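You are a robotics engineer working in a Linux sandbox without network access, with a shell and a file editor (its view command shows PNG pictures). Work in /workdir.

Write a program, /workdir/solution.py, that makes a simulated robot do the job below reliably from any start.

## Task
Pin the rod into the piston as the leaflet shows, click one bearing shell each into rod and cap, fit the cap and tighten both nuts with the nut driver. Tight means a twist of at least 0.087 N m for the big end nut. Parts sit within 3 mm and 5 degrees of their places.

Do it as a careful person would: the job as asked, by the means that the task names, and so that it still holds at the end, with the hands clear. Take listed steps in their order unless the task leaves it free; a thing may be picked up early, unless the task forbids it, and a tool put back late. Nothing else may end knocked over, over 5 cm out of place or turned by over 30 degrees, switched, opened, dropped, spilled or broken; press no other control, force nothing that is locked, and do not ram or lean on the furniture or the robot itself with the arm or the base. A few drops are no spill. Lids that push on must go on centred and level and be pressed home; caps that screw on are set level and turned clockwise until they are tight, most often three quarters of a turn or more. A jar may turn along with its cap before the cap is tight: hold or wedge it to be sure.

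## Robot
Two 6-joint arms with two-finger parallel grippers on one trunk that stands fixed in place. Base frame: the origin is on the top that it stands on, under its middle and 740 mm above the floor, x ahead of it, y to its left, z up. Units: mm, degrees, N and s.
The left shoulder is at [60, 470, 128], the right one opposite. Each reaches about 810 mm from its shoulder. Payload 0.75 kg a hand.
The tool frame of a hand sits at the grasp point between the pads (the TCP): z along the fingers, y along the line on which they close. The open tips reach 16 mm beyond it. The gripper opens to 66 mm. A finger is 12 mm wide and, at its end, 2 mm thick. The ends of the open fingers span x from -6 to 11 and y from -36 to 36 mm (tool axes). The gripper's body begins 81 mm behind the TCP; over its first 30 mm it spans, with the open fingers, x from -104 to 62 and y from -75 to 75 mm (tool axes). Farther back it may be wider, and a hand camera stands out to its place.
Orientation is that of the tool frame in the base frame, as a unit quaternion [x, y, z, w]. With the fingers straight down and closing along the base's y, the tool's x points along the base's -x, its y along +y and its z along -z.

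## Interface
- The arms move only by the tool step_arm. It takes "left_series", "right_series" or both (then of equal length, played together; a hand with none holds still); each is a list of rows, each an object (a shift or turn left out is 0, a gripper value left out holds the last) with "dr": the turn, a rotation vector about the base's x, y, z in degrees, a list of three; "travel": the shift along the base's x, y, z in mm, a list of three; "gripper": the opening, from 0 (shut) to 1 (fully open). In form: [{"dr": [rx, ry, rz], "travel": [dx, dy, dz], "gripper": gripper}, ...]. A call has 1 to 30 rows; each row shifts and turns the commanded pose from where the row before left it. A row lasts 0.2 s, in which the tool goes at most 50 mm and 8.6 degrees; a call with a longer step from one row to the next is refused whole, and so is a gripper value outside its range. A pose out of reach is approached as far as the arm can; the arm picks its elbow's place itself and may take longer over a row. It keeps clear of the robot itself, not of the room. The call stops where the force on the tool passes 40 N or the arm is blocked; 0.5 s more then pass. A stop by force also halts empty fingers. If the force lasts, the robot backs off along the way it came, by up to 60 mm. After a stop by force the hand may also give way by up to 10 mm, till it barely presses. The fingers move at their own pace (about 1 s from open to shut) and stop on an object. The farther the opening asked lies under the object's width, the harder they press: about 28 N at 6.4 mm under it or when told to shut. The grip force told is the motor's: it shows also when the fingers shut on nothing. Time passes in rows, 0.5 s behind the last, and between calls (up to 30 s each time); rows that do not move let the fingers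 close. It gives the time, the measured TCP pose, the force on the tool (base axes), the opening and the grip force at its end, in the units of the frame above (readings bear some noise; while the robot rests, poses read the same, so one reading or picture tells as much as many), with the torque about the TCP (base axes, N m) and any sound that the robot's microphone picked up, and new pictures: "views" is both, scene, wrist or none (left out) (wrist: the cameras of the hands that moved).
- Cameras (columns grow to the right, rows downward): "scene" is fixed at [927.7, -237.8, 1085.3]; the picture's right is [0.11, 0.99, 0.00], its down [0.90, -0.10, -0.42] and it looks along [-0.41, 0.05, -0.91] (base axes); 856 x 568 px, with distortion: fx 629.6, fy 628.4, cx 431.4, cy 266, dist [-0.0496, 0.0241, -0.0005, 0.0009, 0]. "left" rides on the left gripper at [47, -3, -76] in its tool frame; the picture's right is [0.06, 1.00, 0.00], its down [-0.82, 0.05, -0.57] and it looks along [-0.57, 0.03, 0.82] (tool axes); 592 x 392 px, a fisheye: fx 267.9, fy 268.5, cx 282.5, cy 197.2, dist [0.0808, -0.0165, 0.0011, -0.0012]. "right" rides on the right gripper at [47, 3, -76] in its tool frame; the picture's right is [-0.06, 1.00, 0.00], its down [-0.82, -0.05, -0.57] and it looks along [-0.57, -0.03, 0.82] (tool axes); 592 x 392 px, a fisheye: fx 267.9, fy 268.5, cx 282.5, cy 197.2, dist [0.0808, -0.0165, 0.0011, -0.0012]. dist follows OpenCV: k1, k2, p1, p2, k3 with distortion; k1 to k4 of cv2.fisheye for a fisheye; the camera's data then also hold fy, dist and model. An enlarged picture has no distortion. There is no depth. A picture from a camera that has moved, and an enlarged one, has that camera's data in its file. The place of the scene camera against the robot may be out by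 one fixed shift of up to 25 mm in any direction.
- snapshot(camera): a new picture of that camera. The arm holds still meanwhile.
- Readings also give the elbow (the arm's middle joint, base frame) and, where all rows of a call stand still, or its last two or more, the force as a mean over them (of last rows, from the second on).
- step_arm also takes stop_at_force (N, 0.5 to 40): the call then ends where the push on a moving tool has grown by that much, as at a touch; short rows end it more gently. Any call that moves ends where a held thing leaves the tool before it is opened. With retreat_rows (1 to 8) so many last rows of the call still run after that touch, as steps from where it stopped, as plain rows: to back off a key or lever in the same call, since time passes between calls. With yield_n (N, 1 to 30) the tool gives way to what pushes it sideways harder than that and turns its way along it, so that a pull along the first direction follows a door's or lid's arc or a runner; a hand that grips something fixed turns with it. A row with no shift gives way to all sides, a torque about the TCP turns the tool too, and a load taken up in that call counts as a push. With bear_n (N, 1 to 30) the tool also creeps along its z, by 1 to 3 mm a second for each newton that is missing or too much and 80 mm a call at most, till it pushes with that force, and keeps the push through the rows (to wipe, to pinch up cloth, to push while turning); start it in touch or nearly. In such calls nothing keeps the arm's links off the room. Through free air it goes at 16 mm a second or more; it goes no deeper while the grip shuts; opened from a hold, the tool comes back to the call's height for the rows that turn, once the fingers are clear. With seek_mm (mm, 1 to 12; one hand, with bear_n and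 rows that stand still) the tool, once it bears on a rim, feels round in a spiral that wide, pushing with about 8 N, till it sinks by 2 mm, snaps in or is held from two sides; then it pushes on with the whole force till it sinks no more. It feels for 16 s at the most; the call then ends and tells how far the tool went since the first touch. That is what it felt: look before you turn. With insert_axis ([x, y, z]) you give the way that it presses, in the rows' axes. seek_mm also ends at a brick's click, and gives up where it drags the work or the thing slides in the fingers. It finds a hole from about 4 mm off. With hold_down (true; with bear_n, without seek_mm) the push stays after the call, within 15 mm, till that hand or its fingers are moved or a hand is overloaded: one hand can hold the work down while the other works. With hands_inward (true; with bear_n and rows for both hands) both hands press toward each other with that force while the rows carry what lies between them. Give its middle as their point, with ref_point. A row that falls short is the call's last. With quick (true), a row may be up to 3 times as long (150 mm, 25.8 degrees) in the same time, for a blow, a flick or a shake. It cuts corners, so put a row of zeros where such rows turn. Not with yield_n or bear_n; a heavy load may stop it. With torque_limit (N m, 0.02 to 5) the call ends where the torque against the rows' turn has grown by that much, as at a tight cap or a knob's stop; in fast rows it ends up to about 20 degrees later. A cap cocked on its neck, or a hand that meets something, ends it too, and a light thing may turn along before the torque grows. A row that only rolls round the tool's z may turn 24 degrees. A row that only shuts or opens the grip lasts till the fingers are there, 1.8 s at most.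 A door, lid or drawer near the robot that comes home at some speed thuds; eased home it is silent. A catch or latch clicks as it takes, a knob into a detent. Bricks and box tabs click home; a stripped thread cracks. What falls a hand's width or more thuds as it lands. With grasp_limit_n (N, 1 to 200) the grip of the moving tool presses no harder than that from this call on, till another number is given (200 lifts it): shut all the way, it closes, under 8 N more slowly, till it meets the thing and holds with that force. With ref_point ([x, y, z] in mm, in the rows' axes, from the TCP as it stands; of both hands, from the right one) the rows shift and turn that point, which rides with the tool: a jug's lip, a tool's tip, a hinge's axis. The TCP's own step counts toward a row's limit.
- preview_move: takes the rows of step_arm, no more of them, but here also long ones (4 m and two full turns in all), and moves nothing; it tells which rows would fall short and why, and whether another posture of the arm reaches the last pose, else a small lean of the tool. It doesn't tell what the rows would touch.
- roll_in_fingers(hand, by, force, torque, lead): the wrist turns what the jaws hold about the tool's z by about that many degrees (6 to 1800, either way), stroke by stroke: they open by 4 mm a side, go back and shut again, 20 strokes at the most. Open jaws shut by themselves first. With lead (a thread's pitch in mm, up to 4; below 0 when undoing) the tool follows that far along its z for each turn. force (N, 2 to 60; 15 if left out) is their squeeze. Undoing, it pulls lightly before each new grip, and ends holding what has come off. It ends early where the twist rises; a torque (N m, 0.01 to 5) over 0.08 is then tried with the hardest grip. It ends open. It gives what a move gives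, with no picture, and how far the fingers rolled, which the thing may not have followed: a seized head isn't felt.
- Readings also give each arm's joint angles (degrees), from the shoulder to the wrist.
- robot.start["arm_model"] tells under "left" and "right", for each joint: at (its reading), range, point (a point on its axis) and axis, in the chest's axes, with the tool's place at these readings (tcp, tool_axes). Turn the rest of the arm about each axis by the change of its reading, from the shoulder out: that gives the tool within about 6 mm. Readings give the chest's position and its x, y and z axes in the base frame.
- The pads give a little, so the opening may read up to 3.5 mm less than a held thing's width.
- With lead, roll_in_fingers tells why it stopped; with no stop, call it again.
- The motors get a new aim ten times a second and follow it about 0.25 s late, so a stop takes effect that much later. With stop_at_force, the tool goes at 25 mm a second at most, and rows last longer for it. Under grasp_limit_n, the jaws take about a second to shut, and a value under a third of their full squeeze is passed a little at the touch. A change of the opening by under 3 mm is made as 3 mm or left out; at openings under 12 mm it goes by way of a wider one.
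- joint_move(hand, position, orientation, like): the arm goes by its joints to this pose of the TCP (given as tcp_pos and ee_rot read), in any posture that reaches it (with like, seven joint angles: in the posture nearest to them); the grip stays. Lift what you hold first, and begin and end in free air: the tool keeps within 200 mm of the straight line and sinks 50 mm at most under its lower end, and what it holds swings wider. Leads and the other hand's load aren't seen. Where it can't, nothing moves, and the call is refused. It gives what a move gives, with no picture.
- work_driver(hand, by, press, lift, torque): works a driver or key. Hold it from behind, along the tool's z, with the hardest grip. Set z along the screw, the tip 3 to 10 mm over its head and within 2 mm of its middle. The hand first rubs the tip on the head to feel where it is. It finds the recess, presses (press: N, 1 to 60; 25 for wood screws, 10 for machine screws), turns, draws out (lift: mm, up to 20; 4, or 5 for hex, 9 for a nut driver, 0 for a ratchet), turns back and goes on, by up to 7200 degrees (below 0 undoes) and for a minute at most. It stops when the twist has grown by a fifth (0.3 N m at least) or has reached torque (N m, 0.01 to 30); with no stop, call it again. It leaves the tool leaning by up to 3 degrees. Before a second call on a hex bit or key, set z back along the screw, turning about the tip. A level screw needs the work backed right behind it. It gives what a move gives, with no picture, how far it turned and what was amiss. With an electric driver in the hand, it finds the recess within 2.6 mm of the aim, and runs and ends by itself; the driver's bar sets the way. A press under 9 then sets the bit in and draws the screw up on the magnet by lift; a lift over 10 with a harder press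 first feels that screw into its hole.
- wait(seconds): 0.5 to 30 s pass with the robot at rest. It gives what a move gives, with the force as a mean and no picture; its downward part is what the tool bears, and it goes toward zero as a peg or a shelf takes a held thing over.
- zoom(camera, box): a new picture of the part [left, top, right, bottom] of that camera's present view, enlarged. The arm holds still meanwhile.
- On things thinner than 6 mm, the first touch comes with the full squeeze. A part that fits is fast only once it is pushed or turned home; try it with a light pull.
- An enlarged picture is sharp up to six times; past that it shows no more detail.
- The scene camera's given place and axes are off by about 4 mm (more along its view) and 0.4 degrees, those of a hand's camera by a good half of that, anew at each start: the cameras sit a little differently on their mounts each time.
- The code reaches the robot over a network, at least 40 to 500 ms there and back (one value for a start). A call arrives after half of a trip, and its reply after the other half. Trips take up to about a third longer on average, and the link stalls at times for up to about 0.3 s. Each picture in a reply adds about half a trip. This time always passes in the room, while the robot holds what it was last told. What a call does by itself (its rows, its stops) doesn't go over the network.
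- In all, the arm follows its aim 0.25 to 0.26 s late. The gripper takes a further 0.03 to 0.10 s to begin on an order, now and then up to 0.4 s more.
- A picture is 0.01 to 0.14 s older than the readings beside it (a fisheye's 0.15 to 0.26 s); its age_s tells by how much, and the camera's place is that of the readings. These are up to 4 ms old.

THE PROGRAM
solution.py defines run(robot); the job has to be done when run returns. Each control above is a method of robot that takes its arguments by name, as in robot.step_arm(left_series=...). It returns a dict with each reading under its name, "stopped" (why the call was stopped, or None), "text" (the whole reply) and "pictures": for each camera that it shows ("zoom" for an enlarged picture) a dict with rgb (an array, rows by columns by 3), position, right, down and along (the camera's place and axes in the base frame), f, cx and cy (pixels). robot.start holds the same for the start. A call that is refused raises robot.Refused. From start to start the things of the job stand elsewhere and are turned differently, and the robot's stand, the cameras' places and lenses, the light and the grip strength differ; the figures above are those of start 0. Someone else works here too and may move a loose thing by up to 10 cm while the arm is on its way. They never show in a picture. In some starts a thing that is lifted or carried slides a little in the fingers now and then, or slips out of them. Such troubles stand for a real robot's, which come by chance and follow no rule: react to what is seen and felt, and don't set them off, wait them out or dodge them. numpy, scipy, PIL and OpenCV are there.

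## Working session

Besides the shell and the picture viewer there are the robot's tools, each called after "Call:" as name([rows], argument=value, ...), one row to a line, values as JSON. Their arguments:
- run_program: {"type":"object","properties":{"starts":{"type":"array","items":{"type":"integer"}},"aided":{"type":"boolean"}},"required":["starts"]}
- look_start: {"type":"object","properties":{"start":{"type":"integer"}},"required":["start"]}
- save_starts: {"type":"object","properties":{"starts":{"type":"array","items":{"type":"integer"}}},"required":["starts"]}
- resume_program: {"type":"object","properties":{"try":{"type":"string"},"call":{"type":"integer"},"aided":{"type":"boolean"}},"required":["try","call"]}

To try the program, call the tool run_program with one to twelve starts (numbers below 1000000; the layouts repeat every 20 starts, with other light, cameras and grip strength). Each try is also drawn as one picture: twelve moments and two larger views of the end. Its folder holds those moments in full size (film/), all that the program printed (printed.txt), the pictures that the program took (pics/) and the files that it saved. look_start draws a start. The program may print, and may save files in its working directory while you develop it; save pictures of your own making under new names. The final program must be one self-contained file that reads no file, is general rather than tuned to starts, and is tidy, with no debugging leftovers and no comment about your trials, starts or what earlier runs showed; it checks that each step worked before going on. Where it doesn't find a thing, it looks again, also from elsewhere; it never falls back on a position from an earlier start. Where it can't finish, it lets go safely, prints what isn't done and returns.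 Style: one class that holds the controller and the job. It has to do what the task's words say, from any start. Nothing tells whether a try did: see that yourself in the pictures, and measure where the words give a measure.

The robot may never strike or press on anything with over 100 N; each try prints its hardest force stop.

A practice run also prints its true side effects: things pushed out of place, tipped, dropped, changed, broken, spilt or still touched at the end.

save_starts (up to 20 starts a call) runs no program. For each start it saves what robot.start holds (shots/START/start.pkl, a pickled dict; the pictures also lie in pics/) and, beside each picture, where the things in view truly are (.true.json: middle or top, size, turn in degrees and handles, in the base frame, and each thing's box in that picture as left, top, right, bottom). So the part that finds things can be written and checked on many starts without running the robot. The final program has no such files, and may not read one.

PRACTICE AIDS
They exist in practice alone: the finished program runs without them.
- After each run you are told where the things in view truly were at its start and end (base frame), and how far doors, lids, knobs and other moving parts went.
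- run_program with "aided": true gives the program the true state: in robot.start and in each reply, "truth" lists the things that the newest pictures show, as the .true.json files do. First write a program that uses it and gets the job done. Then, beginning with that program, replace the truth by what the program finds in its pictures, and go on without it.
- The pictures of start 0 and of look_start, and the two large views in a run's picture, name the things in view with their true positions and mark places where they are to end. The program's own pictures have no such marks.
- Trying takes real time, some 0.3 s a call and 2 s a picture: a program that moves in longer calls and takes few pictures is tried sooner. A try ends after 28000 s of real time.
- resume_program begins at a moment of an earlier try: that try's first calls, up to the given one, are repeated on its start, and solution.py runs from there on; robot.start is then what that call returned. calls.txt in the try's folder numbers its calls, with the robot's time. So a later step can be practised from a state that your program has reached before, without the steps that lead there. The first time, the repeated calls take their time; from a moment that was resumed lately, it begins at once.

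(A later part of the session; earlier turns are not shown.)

View /workdir/pics/all0.png

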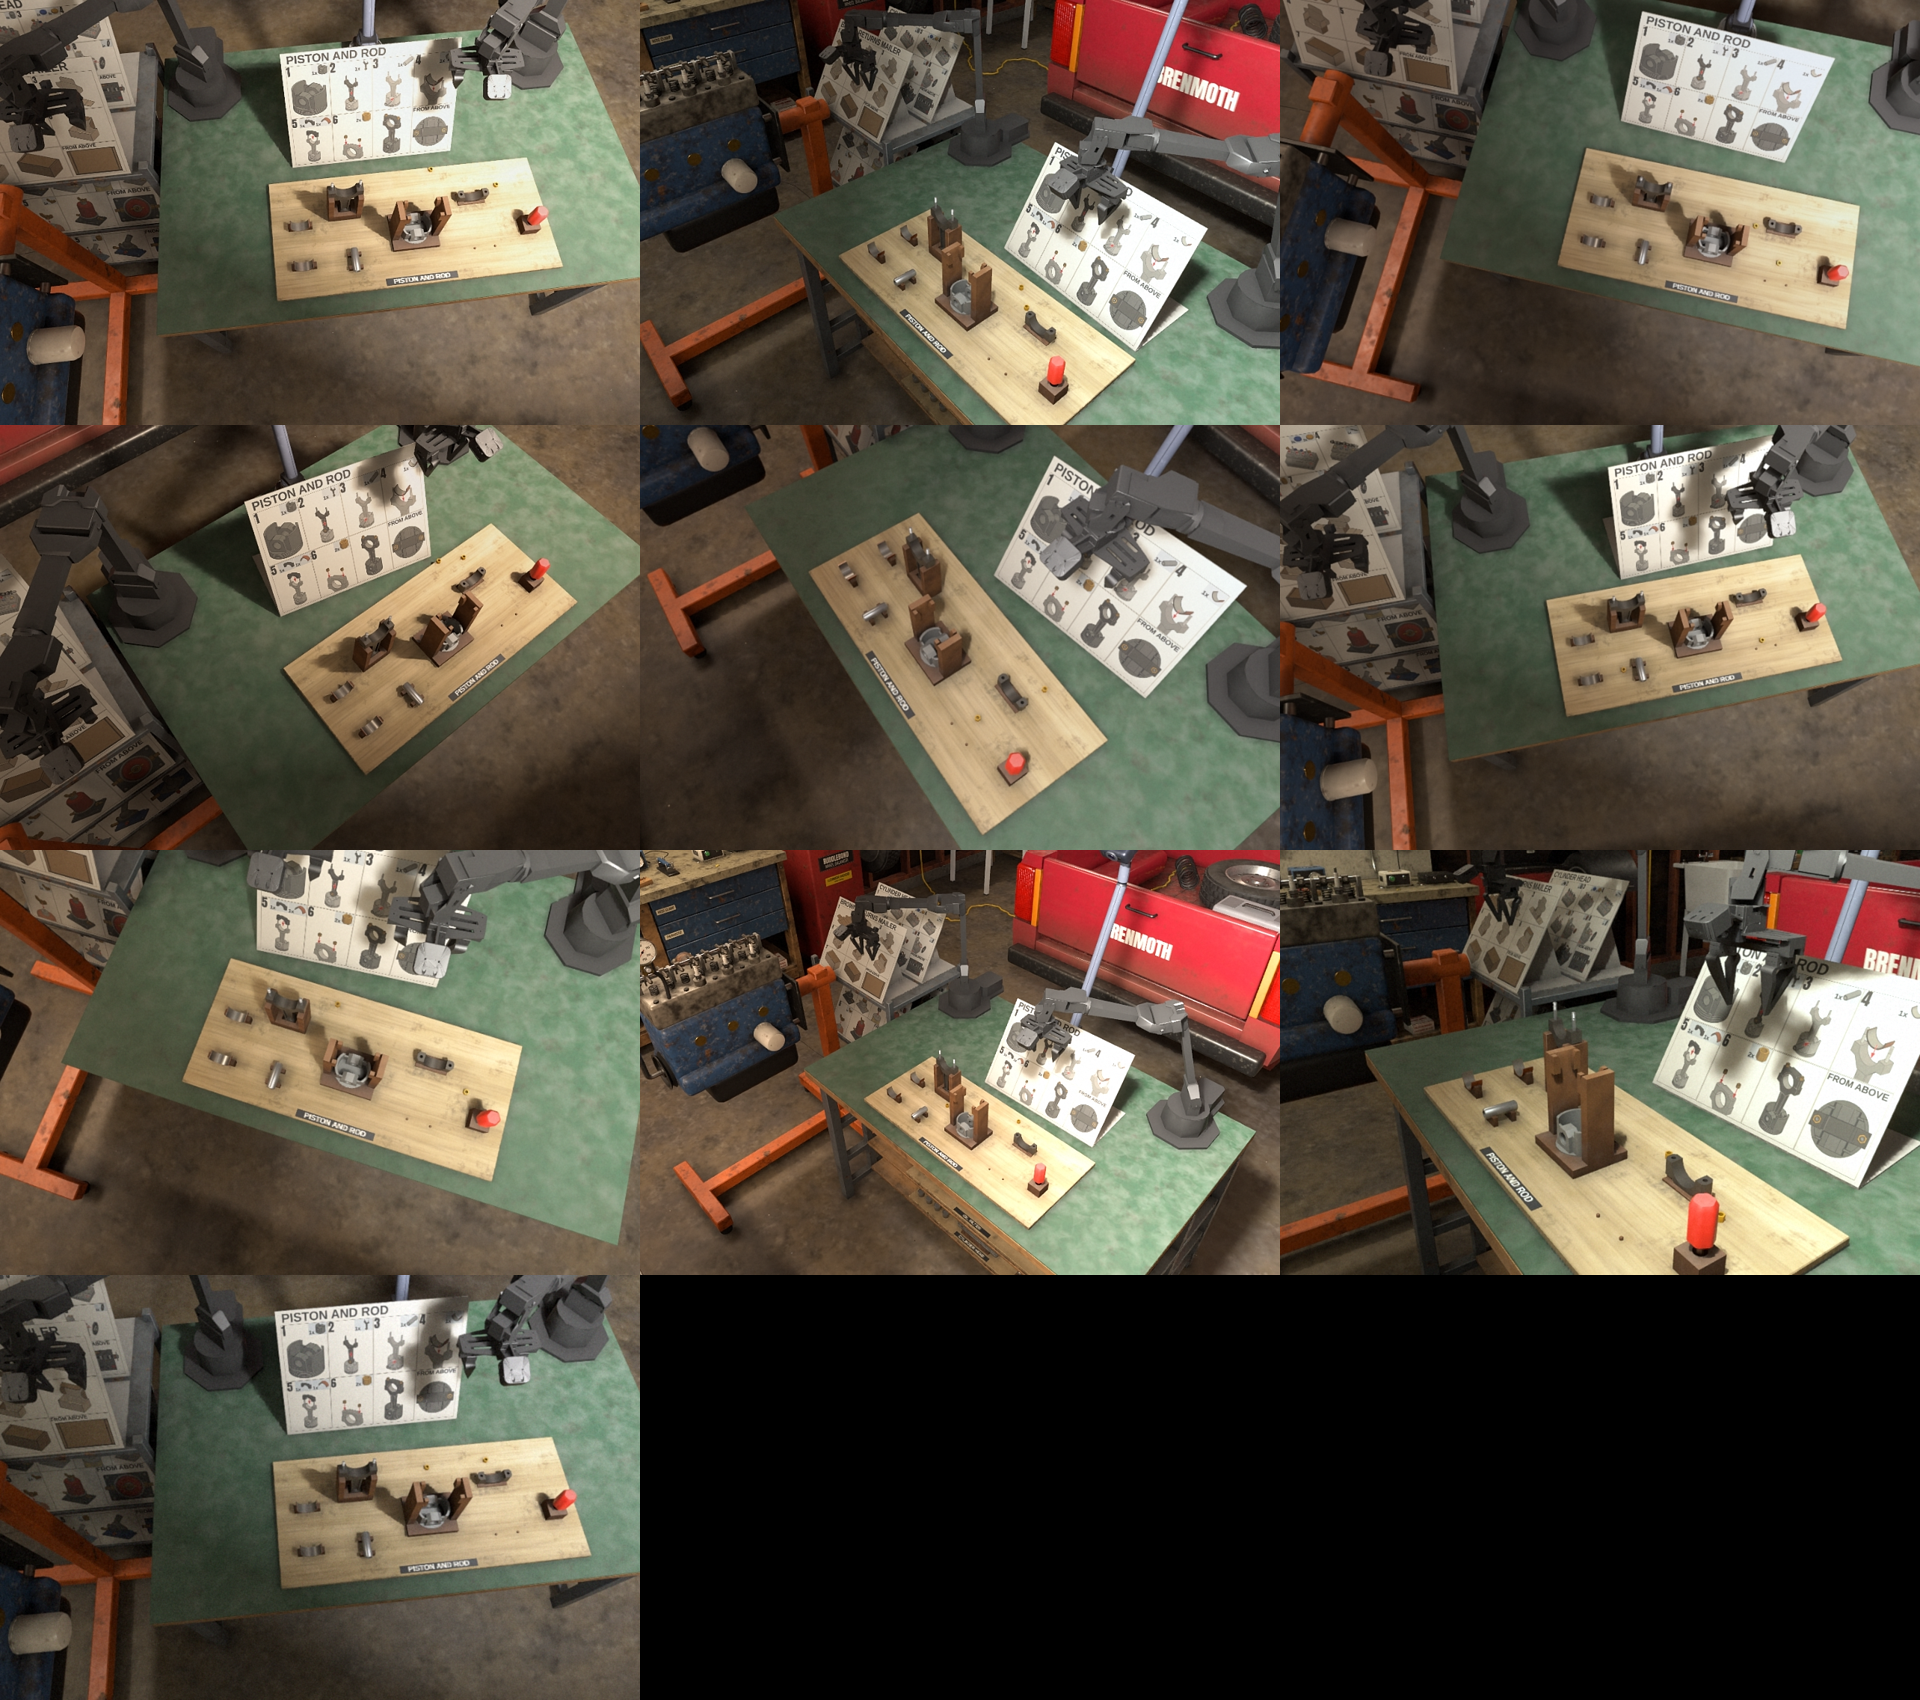

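View /workdir/pics/all1.png

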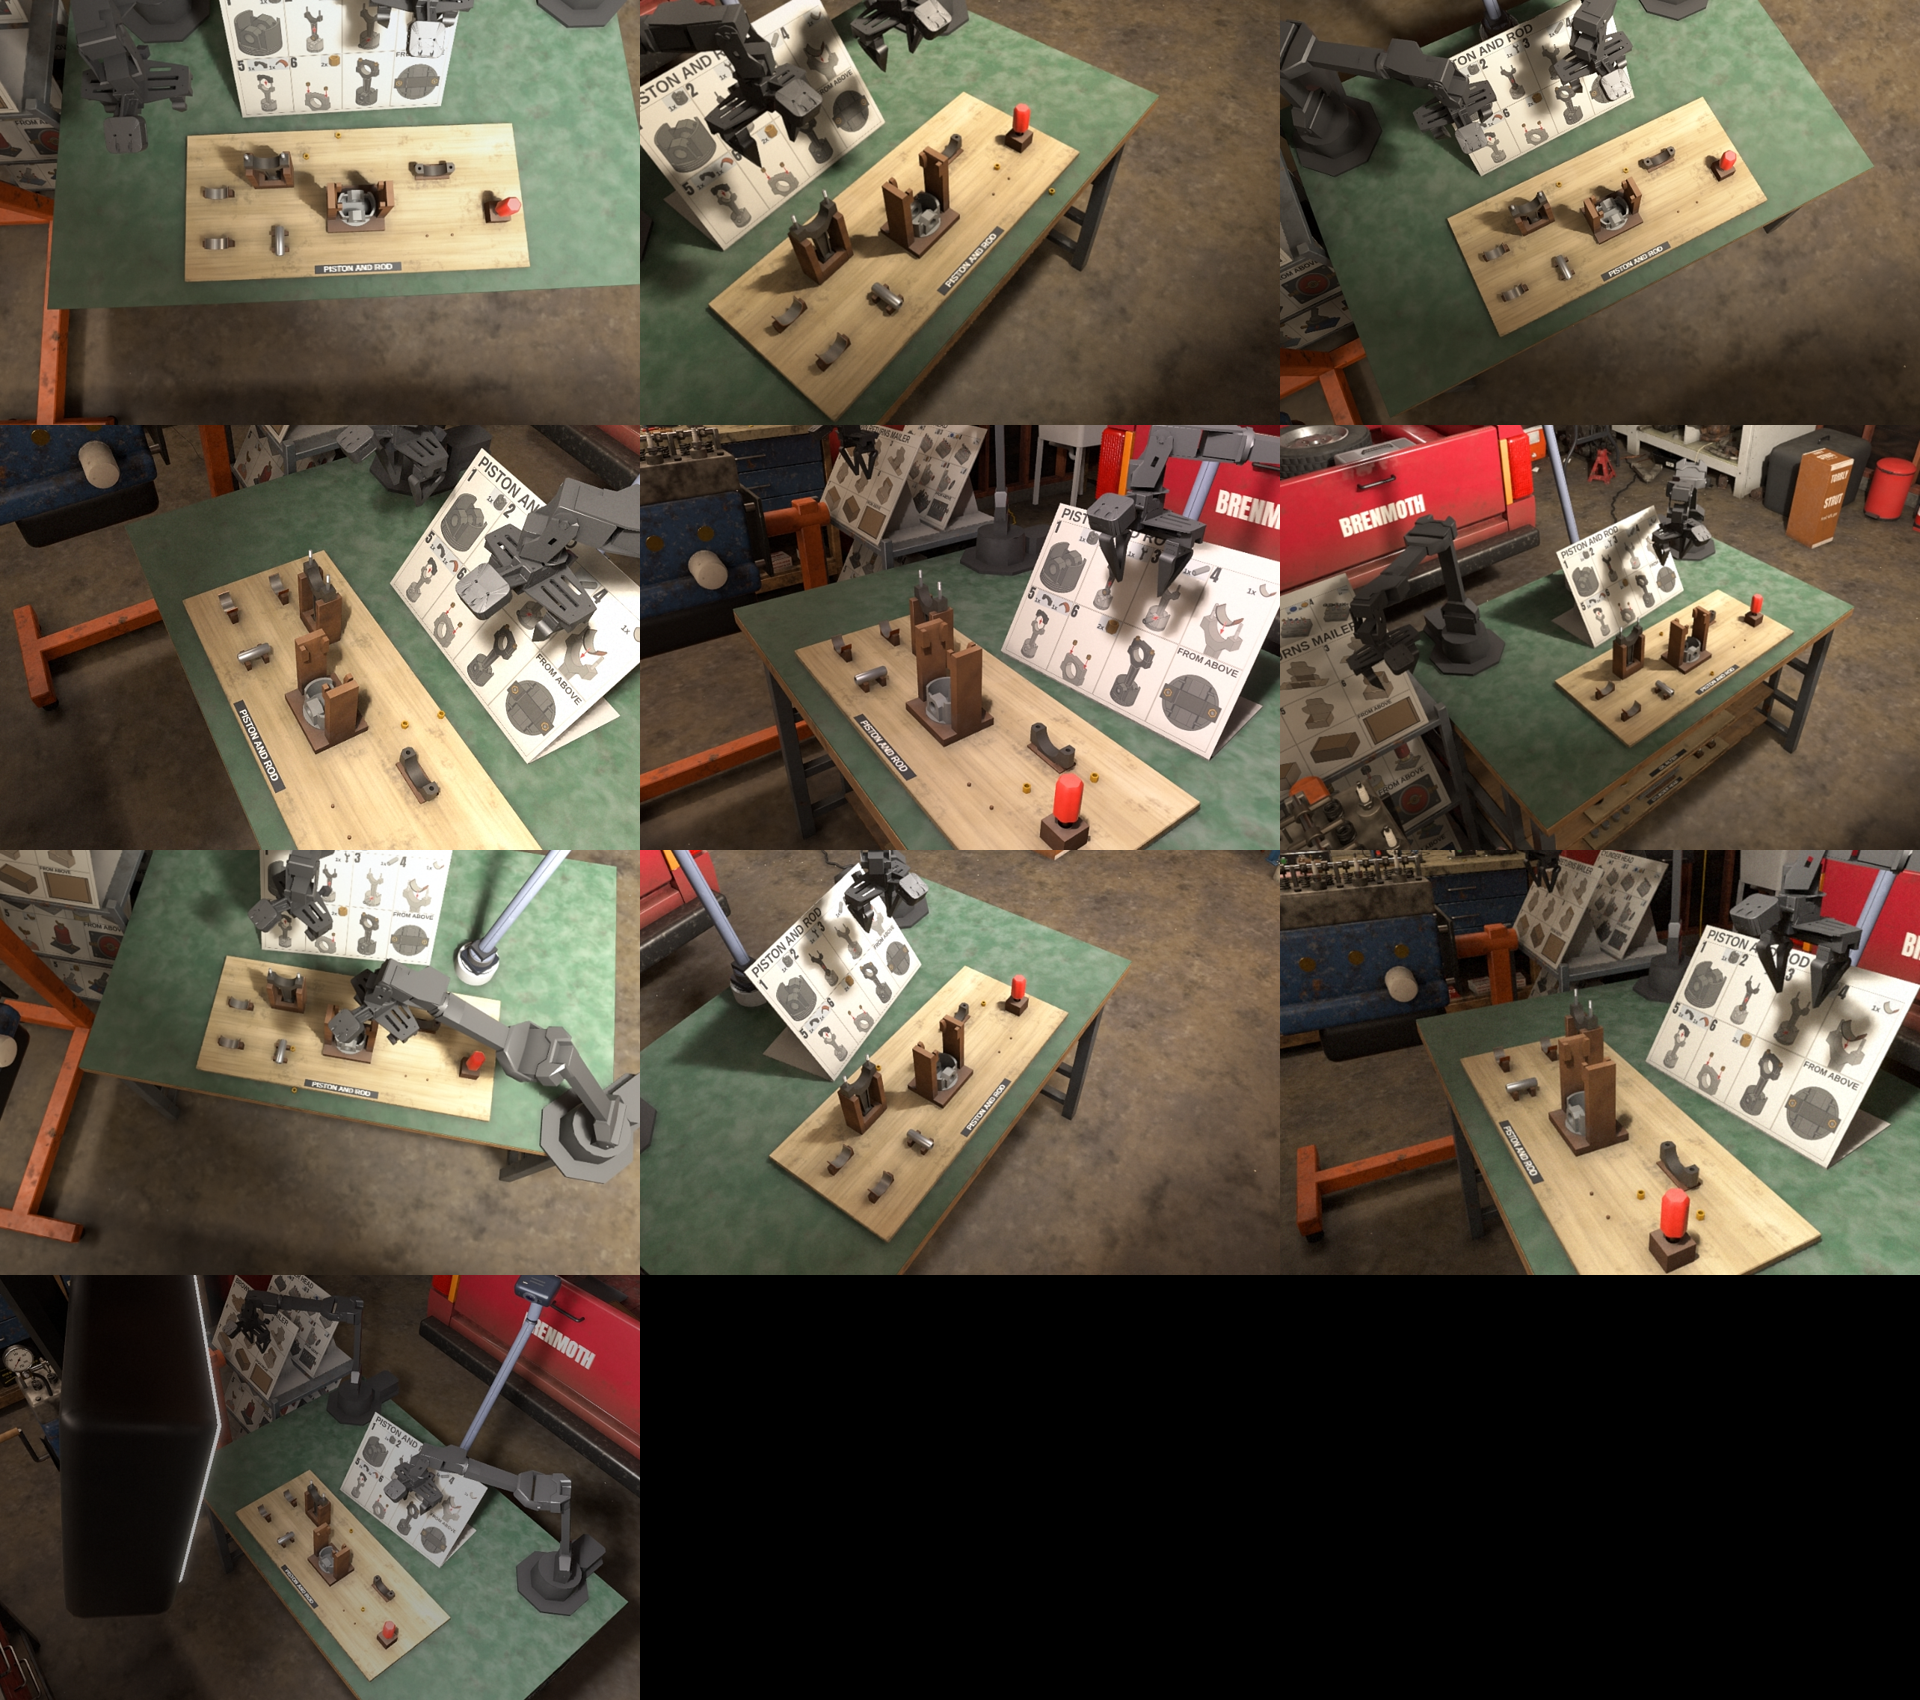

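```bash
cd /workdir; cat > solution.py <<'E'
import numpy as np
def run(robot):
    print([m for m in dir(robot) if not m.startswith('_')])
    for box in ([455,10,755,220],[455,20,600,120],[560,40,750,150],[450,90,600,200],[560,120,720,225],[520,270,650,360],[450,220,550,290],[630,275,720,330],[700,330,790,400],[390,245,510,365]):
        r=robot.zoom(camera='scene',box=box)
        p=r['pictures']['zoom']
        print({k:(v if k!='rgb' else v.shape) for k,v in p.items()})
    print(r['text'])
    print(r.keys())
E
```

```text
(no output)
```

Call:
run_program(starts=[2], aided=true)

```text
start 2: the program ran to its end; ended at 2 s after 10 calls; force stops 0; side effects: none; picture: runs/002_start2/film.png
truly, at the start (base frame, mm): forged piston rod middle [485.0, -130.0, 100.0], turned 90.0 degrees; wrist pin middle [615.0, -120.0, 35.0], turned 90.0 degrees; big end cap middle [485.0, 190.0, 34.0], turned 90.0 degrees; bearing shell middle [615.0, -240.0, 35.0], turned 90.0 degrees; bearing shell middle [515.0, -240.0, 35.0], turned 90.0 degrees; big end nut middle [568.0, 195.0, 20.0], turned 159.0 degrees; big end nut middle [492.0, 128.0, 20.0], turned 19.0 degrees; mailer leaflet middle [233.0, -860.0, 173.0], turned 90.0 degrees; cylinder head leaflet middle [27.0, -860.0, 173.0], turned 90.0 degrees
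truly, at the end (base frame, mm): forged piston rod middle [485.0, -130.0, 100.0], turned 90.0 degrees; wrist pin middle [615.0, -120.0, 35.0], turned 90.0 degrees; big end cap middle [485.0, 190.0, 34.0], turned 90.0 degrees; bearing shell middle [615.0, -240.0, 35.0], turned 90.0 degrees; bearing shell middle [515.0, -240.0, 35.0], turned 90.0 degrees; big end nut middle [568.0, 195.0, 20.0], turned 159.0 degrees; big end nut middle [492.0, 128.0, 20.0], turned 19.0 degrees; mailer leaflet middle [233.0, -860.0, 173.0], turned 90.0 degrees; cylinder head leaflet middle [27.0, -860.0, 173.0], turned 90.0 degrees
': 0.127, 'rgb': (569, 856, 3)}
{'position': array([ 850.8, -152.3, 1333.2]), 'right': array([-0.2136,  0.9769,  0.    ]), 'down': array([ 0.9435,  0.2063, -0.2593]), 'along': array([-0.2533, -0.0554, -0.9658]), 'f': 4280.2, 'cx': -113.4, 'cy': 1389.4, 'age_s': 0.07, 'rgb': (569, 856, 3)}
{'position': array([ 850.8, -152.3, 1333.2]), 'right': array([-0.2136,  0.9769,  0.    ]), 'down': array([ 0.9435,  0.2063, -0.2593]), 'along': array([-0.2533, -0.0554, -0.9658]), 'f': 3388.7, 'cx': -571.7, 'cy': 1049.8, 'age_s': 0.099, 'rgb': (569, 856, 3)}
{'position': array([ 850.8, -152.3, 1333.2]), 'right': array([-0.2136,  0.9769,  0.    ]), 'down': array([ 0.9435,  0.2063, -0.2593]), 'along': array([-0.2533, -0.0554, -0.9658]), 'f': 3915.6, 'cx': -53.7, 'cy': 907.4, 'age_s': 0.128, 'rgb': (569, 856, 3)}
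{'position': array([ 850.8, -152.3, 1333.2]), 'right': array([-0.2136,  0.9769,  0.    ]), 'down': array([ 0.9435,  0.2063, -0.2593]), 'along': array([-0.2533, -0.0554, -0.9658]), 'f': 4038.6, 'cx': -680.8, 'cy': 782.2, 'age_s': 0.08, 'rgb': (569, 856, 3)}
{'position': array([ 850.8, -152.3, 1333.2]), 'right': array([-0.2136,  0.9769,  0.    ]), 'down': array([ 0.9435,  0.2063, -0.2593]), 'along': array([-0.2533, -0.0554, -0.9658]), 'f': 4792.6, 'cx': -538.5, 'cy': -25.3, 'age_s': 0.099, 'rgb': (569, 856, 3)}
{'position': array([ 850.8, -152.3, 1333.2]), 'right': array([-0.2136,  0.9769,  0.    ]), 'down': array([ 0.9435,  0.2063, -0.2593]), 'along': array([-0.2533, -0.0554, -0.9658]), 'f': 6190.8, 'cx': -128.6, 'cy': 373.5, 'age_s': 0.109, 'rgb': (569, 856, 3)}
{'position': array([ 850.8, -152.3, 1333.2]), 'right': array([-0.2136,  0.9769,  0.    ]), 'down': array([ 0.9435,  0.2063, -0.2593]), 'along': array([-0.2533, -0.0554, -0.9658]), 'f': 7167.3, 'cx': -1868.8, 'cy': -61.3, 'age_s': 0.071, 'rgb': (569, 856, 3)}
{'position': array([ 850.8, -152.3, 1333.2]), 'right': array([-0.2136,  0.9769,  0.    ]), 'down': array([ 0.9435,  0.2063, -0.2593]), 'along': array([-0.2533, -0.0554, -0.9658]), 'f': 6099.6, 'cx': -2096.3, 'cy': -515.5, 'age_s': 0.09, 'rgb': (569, 856, 3)}
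{'position': array([ 850.8, -152.3, 1333.2]), 'right': array([-0.2136,  0.9769,  0.    ]), 'down': array([ 0.9435,  0.2063, -0.2593]), 'along': array([-0.2533, -0.0554, -0.9658]), 'f': 3605.7, 'cx': 340.0, 'cy': 99.4, 'age_s': 0.072, 'rgb': (569, 856, 3)}
4.72 times; it has an f, cx and cy of its own
dict_keys(['stopped', 'text', '4.72 times; it has an f, cx and cy of its own', 'truth', 'pictures'])
```

```bash
cd /workdir; ls -R runs/002_start2 | head -60; cat runs/002_start2/calls.txt; head -c 600 runs/002_start2/printed.txt
cat > mont.py <<'E'
import sys
from PIL import Image, ImageDraw
def mont(files,out,cols=2,w=None):
    ims=[Image.open(f).convert('RGB') for f in files]
    if w: ims=[im.resize((w,int(im.height*w/im.width)),Image.LANCZOS) for im in ims]
    W=max(i.width for i in ims);H=max(i.height for i in ims)
    rows=(len(ims)+cols-1)//cols
    M=Image.new('RGB',(W*cols,H*rows))
    for j,im in enumerate(ims):
        ImageDraw.Draw(im).text((3,3),files[j].split('/')[-1],fill=(0,255,255))
        M.paste(im,((j%cols)*W,(j//cols)*H))
    M.save(out)
if __name__=='__main__':
    mont(sys.argv[4:],sys.argv[1],int(sys.argv[2]),int(sys.argv[3]) or None)
E
f=(runs/002_start2/pics/*zoom*.png); python3 mont.py pics/m.png 2 0 ${f[@]:1:4}; python3 mont.py pics/m2.png 2 0 ${f[@]:5:5}
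```

```text
runs/002_start2:
calls.txt
film
film.png
pics
printed.txt
solution.py

runs/002_start2/film:
00_0s.png
01_0s.png
02_0s.png
03_0s.png
04_0s.png
05_0s.png
06_2s.png
07_2s.png
08_2s.png
09_2s.png
10_2s.png
11_2s.png

runs/002_start2/pics:
000_left.json
000_left.png
000_right.json
000_right.png
000_scene.json
000_scene.png
001_zoom.json
001_zoom.png
002_zoom.json
002_zoom.png
003_zoom.json
003_zoom.png
004_zoom.json
004_zoom.png
005_zoom.json
005_zoom.png
006_zoom.json
006_zoom.png
007_zoom.json
007_zoom.png
008_zoom.json
008_zoom.png
009_zoom.json
009_zoom.png
010_zoom.json
010_zoom.png
1 0.1 s zoom
2 0.3 s zoom
3 0.6 s zoom
4 0.8 s zoom
5 1.0 s zoom
6 1.2 s zoom
7 1.4 s zoom
8 1.7 s zoom
9 1.9 s zoom
10 2.1 s zoom
['Refused', 'start']
{'position': array([ 850.8, -152.3, 1333.2]), 'right': array([-0.2136,  0.9769,  0.    ]), 'down': array([ 0.9435,  0.2063, -0.2593]), 'along': array([-0.2533, -0.0554, -0.9658]), 'f': 2036.5, 'cx': -39.8, 'cy': 691.3, 'age_s': 0.127, 'rgb': (569, 856, 3)}
{'position': array([ 850.8, -152.3, 1333.2]), 'right': array([-0.2136,  0.9769,  0.    ]), 'down': array([ 0.9435,  0.2063, -0.2593]), 'along': array([-0.2533, -0.0554, -0.9658]), 'f': 4280.2, 'cx': -113.4, 'cy': 1389.4, 'age_s': 0.07, 'rgb': (569, 856, 3)}
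{'position': array([ 850.8, -152.3, 1333.2]), 'right': array([-0
```

View /workdir/pics/m.png

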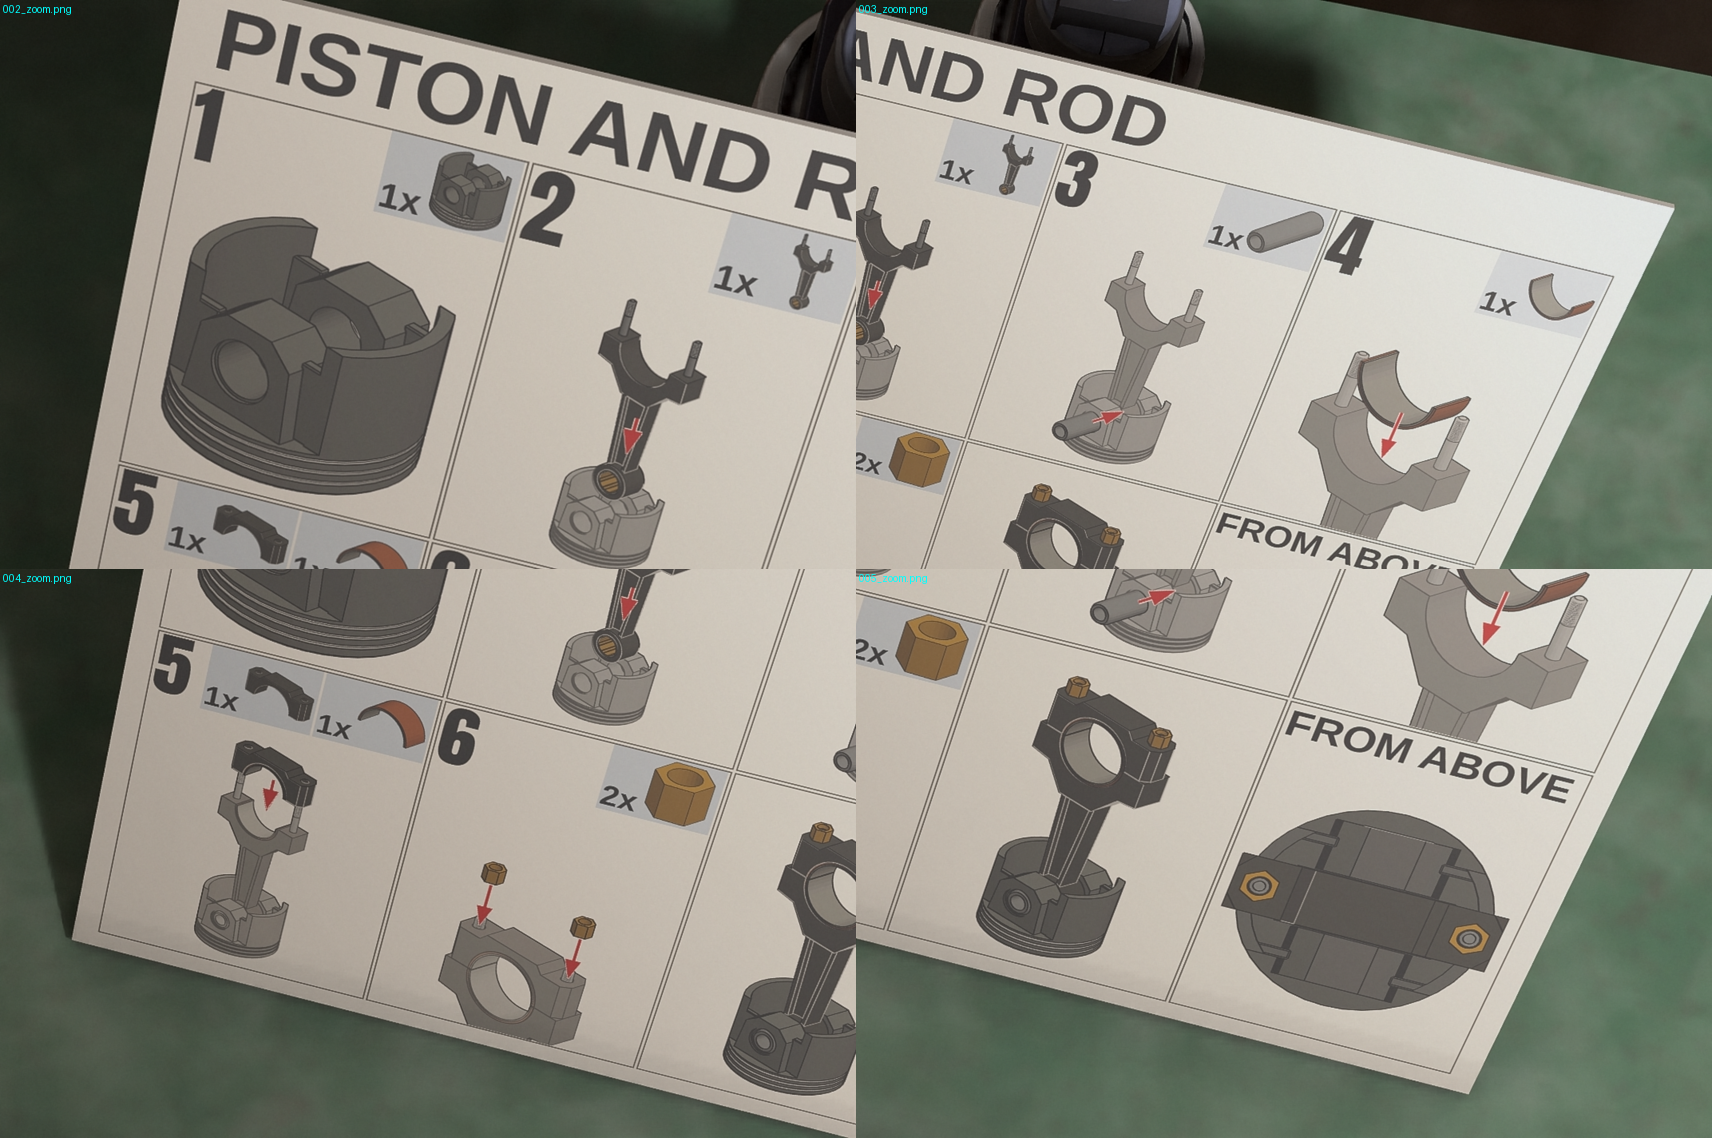

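View /workdir/pics/m2.png

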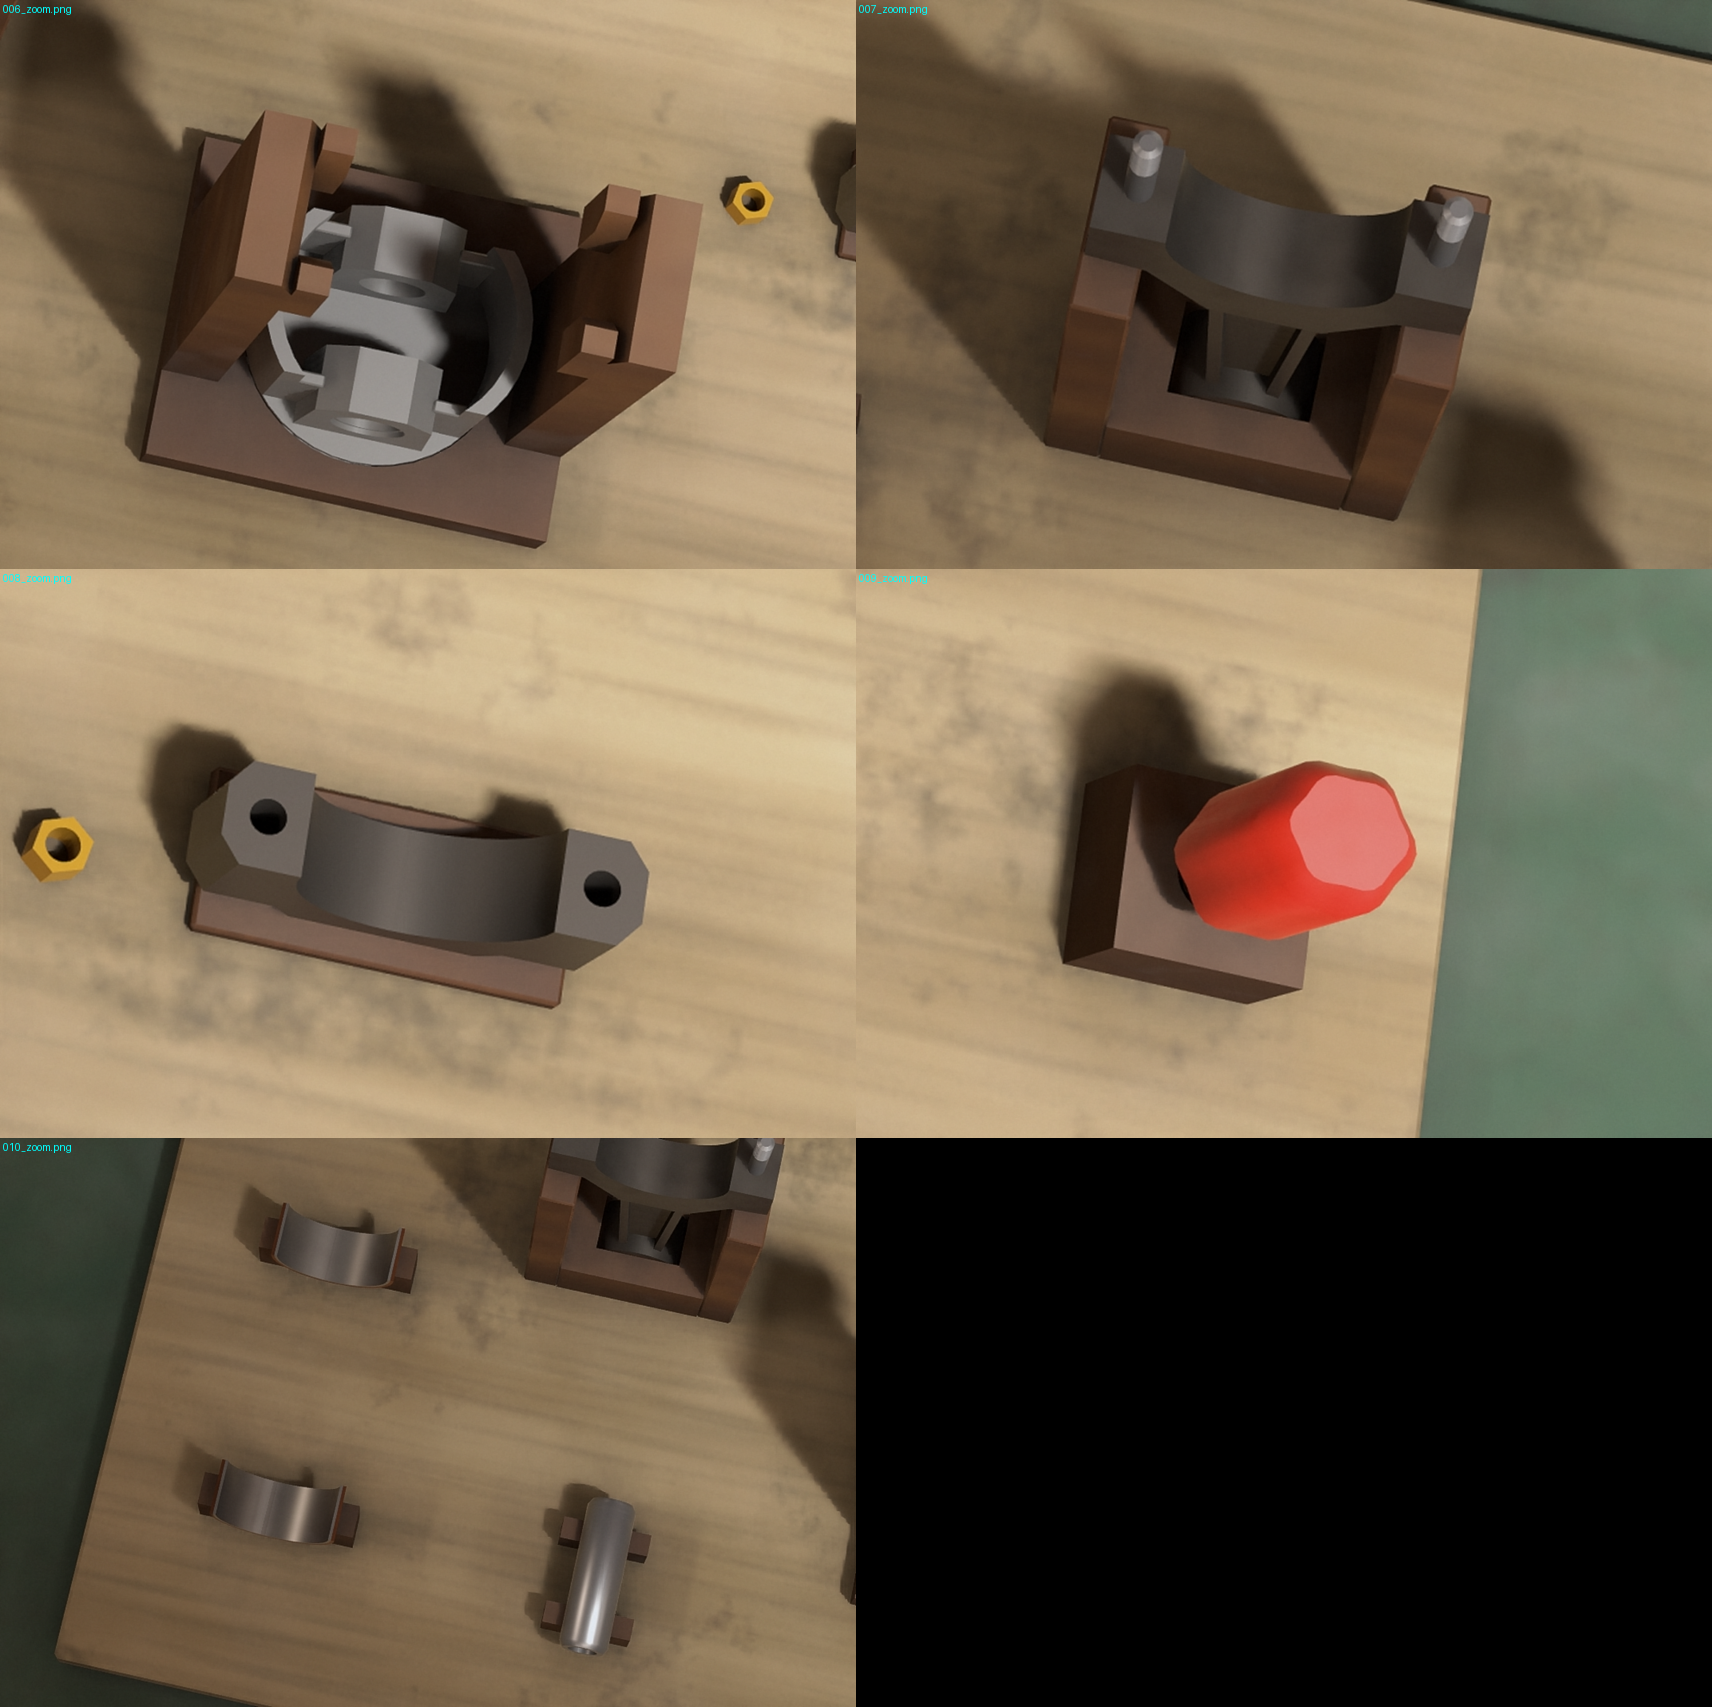

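```bash
cd /workdir; mkdir -p dev; cat > solution.py <<'E'
import numpy as np, cv2, time, os
def proj(p,P):
    R=np.array([p['right'],p['down'],p['along']]); q=(np.asarray(P,float)-p['position'])@R.T
    K=np.array([[p['f'],0,p['cx']],[0,p['fy'],p['cy']],[0,0,1]])
    return cv2.projectPoints(q.reshape(-1,1,3),np.zeros(3),np.zeros(3),K,np.array(p['dist'],float))[0].reshape(-1,2)
def run(robot):
    t0=time.time()
    print(os.getcwd(), os.cpu_count())
    p=robot.start['pictures']['scene']
    rod=[t for t in robot.start['truth'] if 'rod' in t['name']][0]
    o=np.array(rod['centre'][:2])+[70,160]
    for (x,y,z,r) in [(0,0,50,60),(0,0,135,60),(-70,-160,55,55),(-70,-160,145,55),(-70,160,30,45),(20,280,60,60),(60,-150,30,40),(60,-270,30,40),(-40,-270,30,40),(100,0,15,90),(-20,0,0,330)]:
        c=np.array([o[0]+x,o[1]+y,z]); u=proj(p,c)[0]; s=r*p['f']/((c-p['position'])@p['along'])
        box=[max(0,u[0]-1.5*s),max(0,u[1]-s),min(855,u[0]+1.5*s),min(567,u[1]+s)]
        try: robot.zoom(camera='scene',box=[int(b) for b in box])
        except robot.Refused as e: print('refused',e); robot.snapshot(camera='scene')
    print('time',time.time()-t0)
    for hand in ('left','right'):
        cur=np.array(robot.start[hand+'_tcp_pos'])
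        for z in (190,275):
            r=robot.preview_move(**{hand+'_series':[{'travel':list(np.array([o[0],o[1],z])-cur)}]})
            print(hand,z,r['text'])
E
```

```text
(no output)
```

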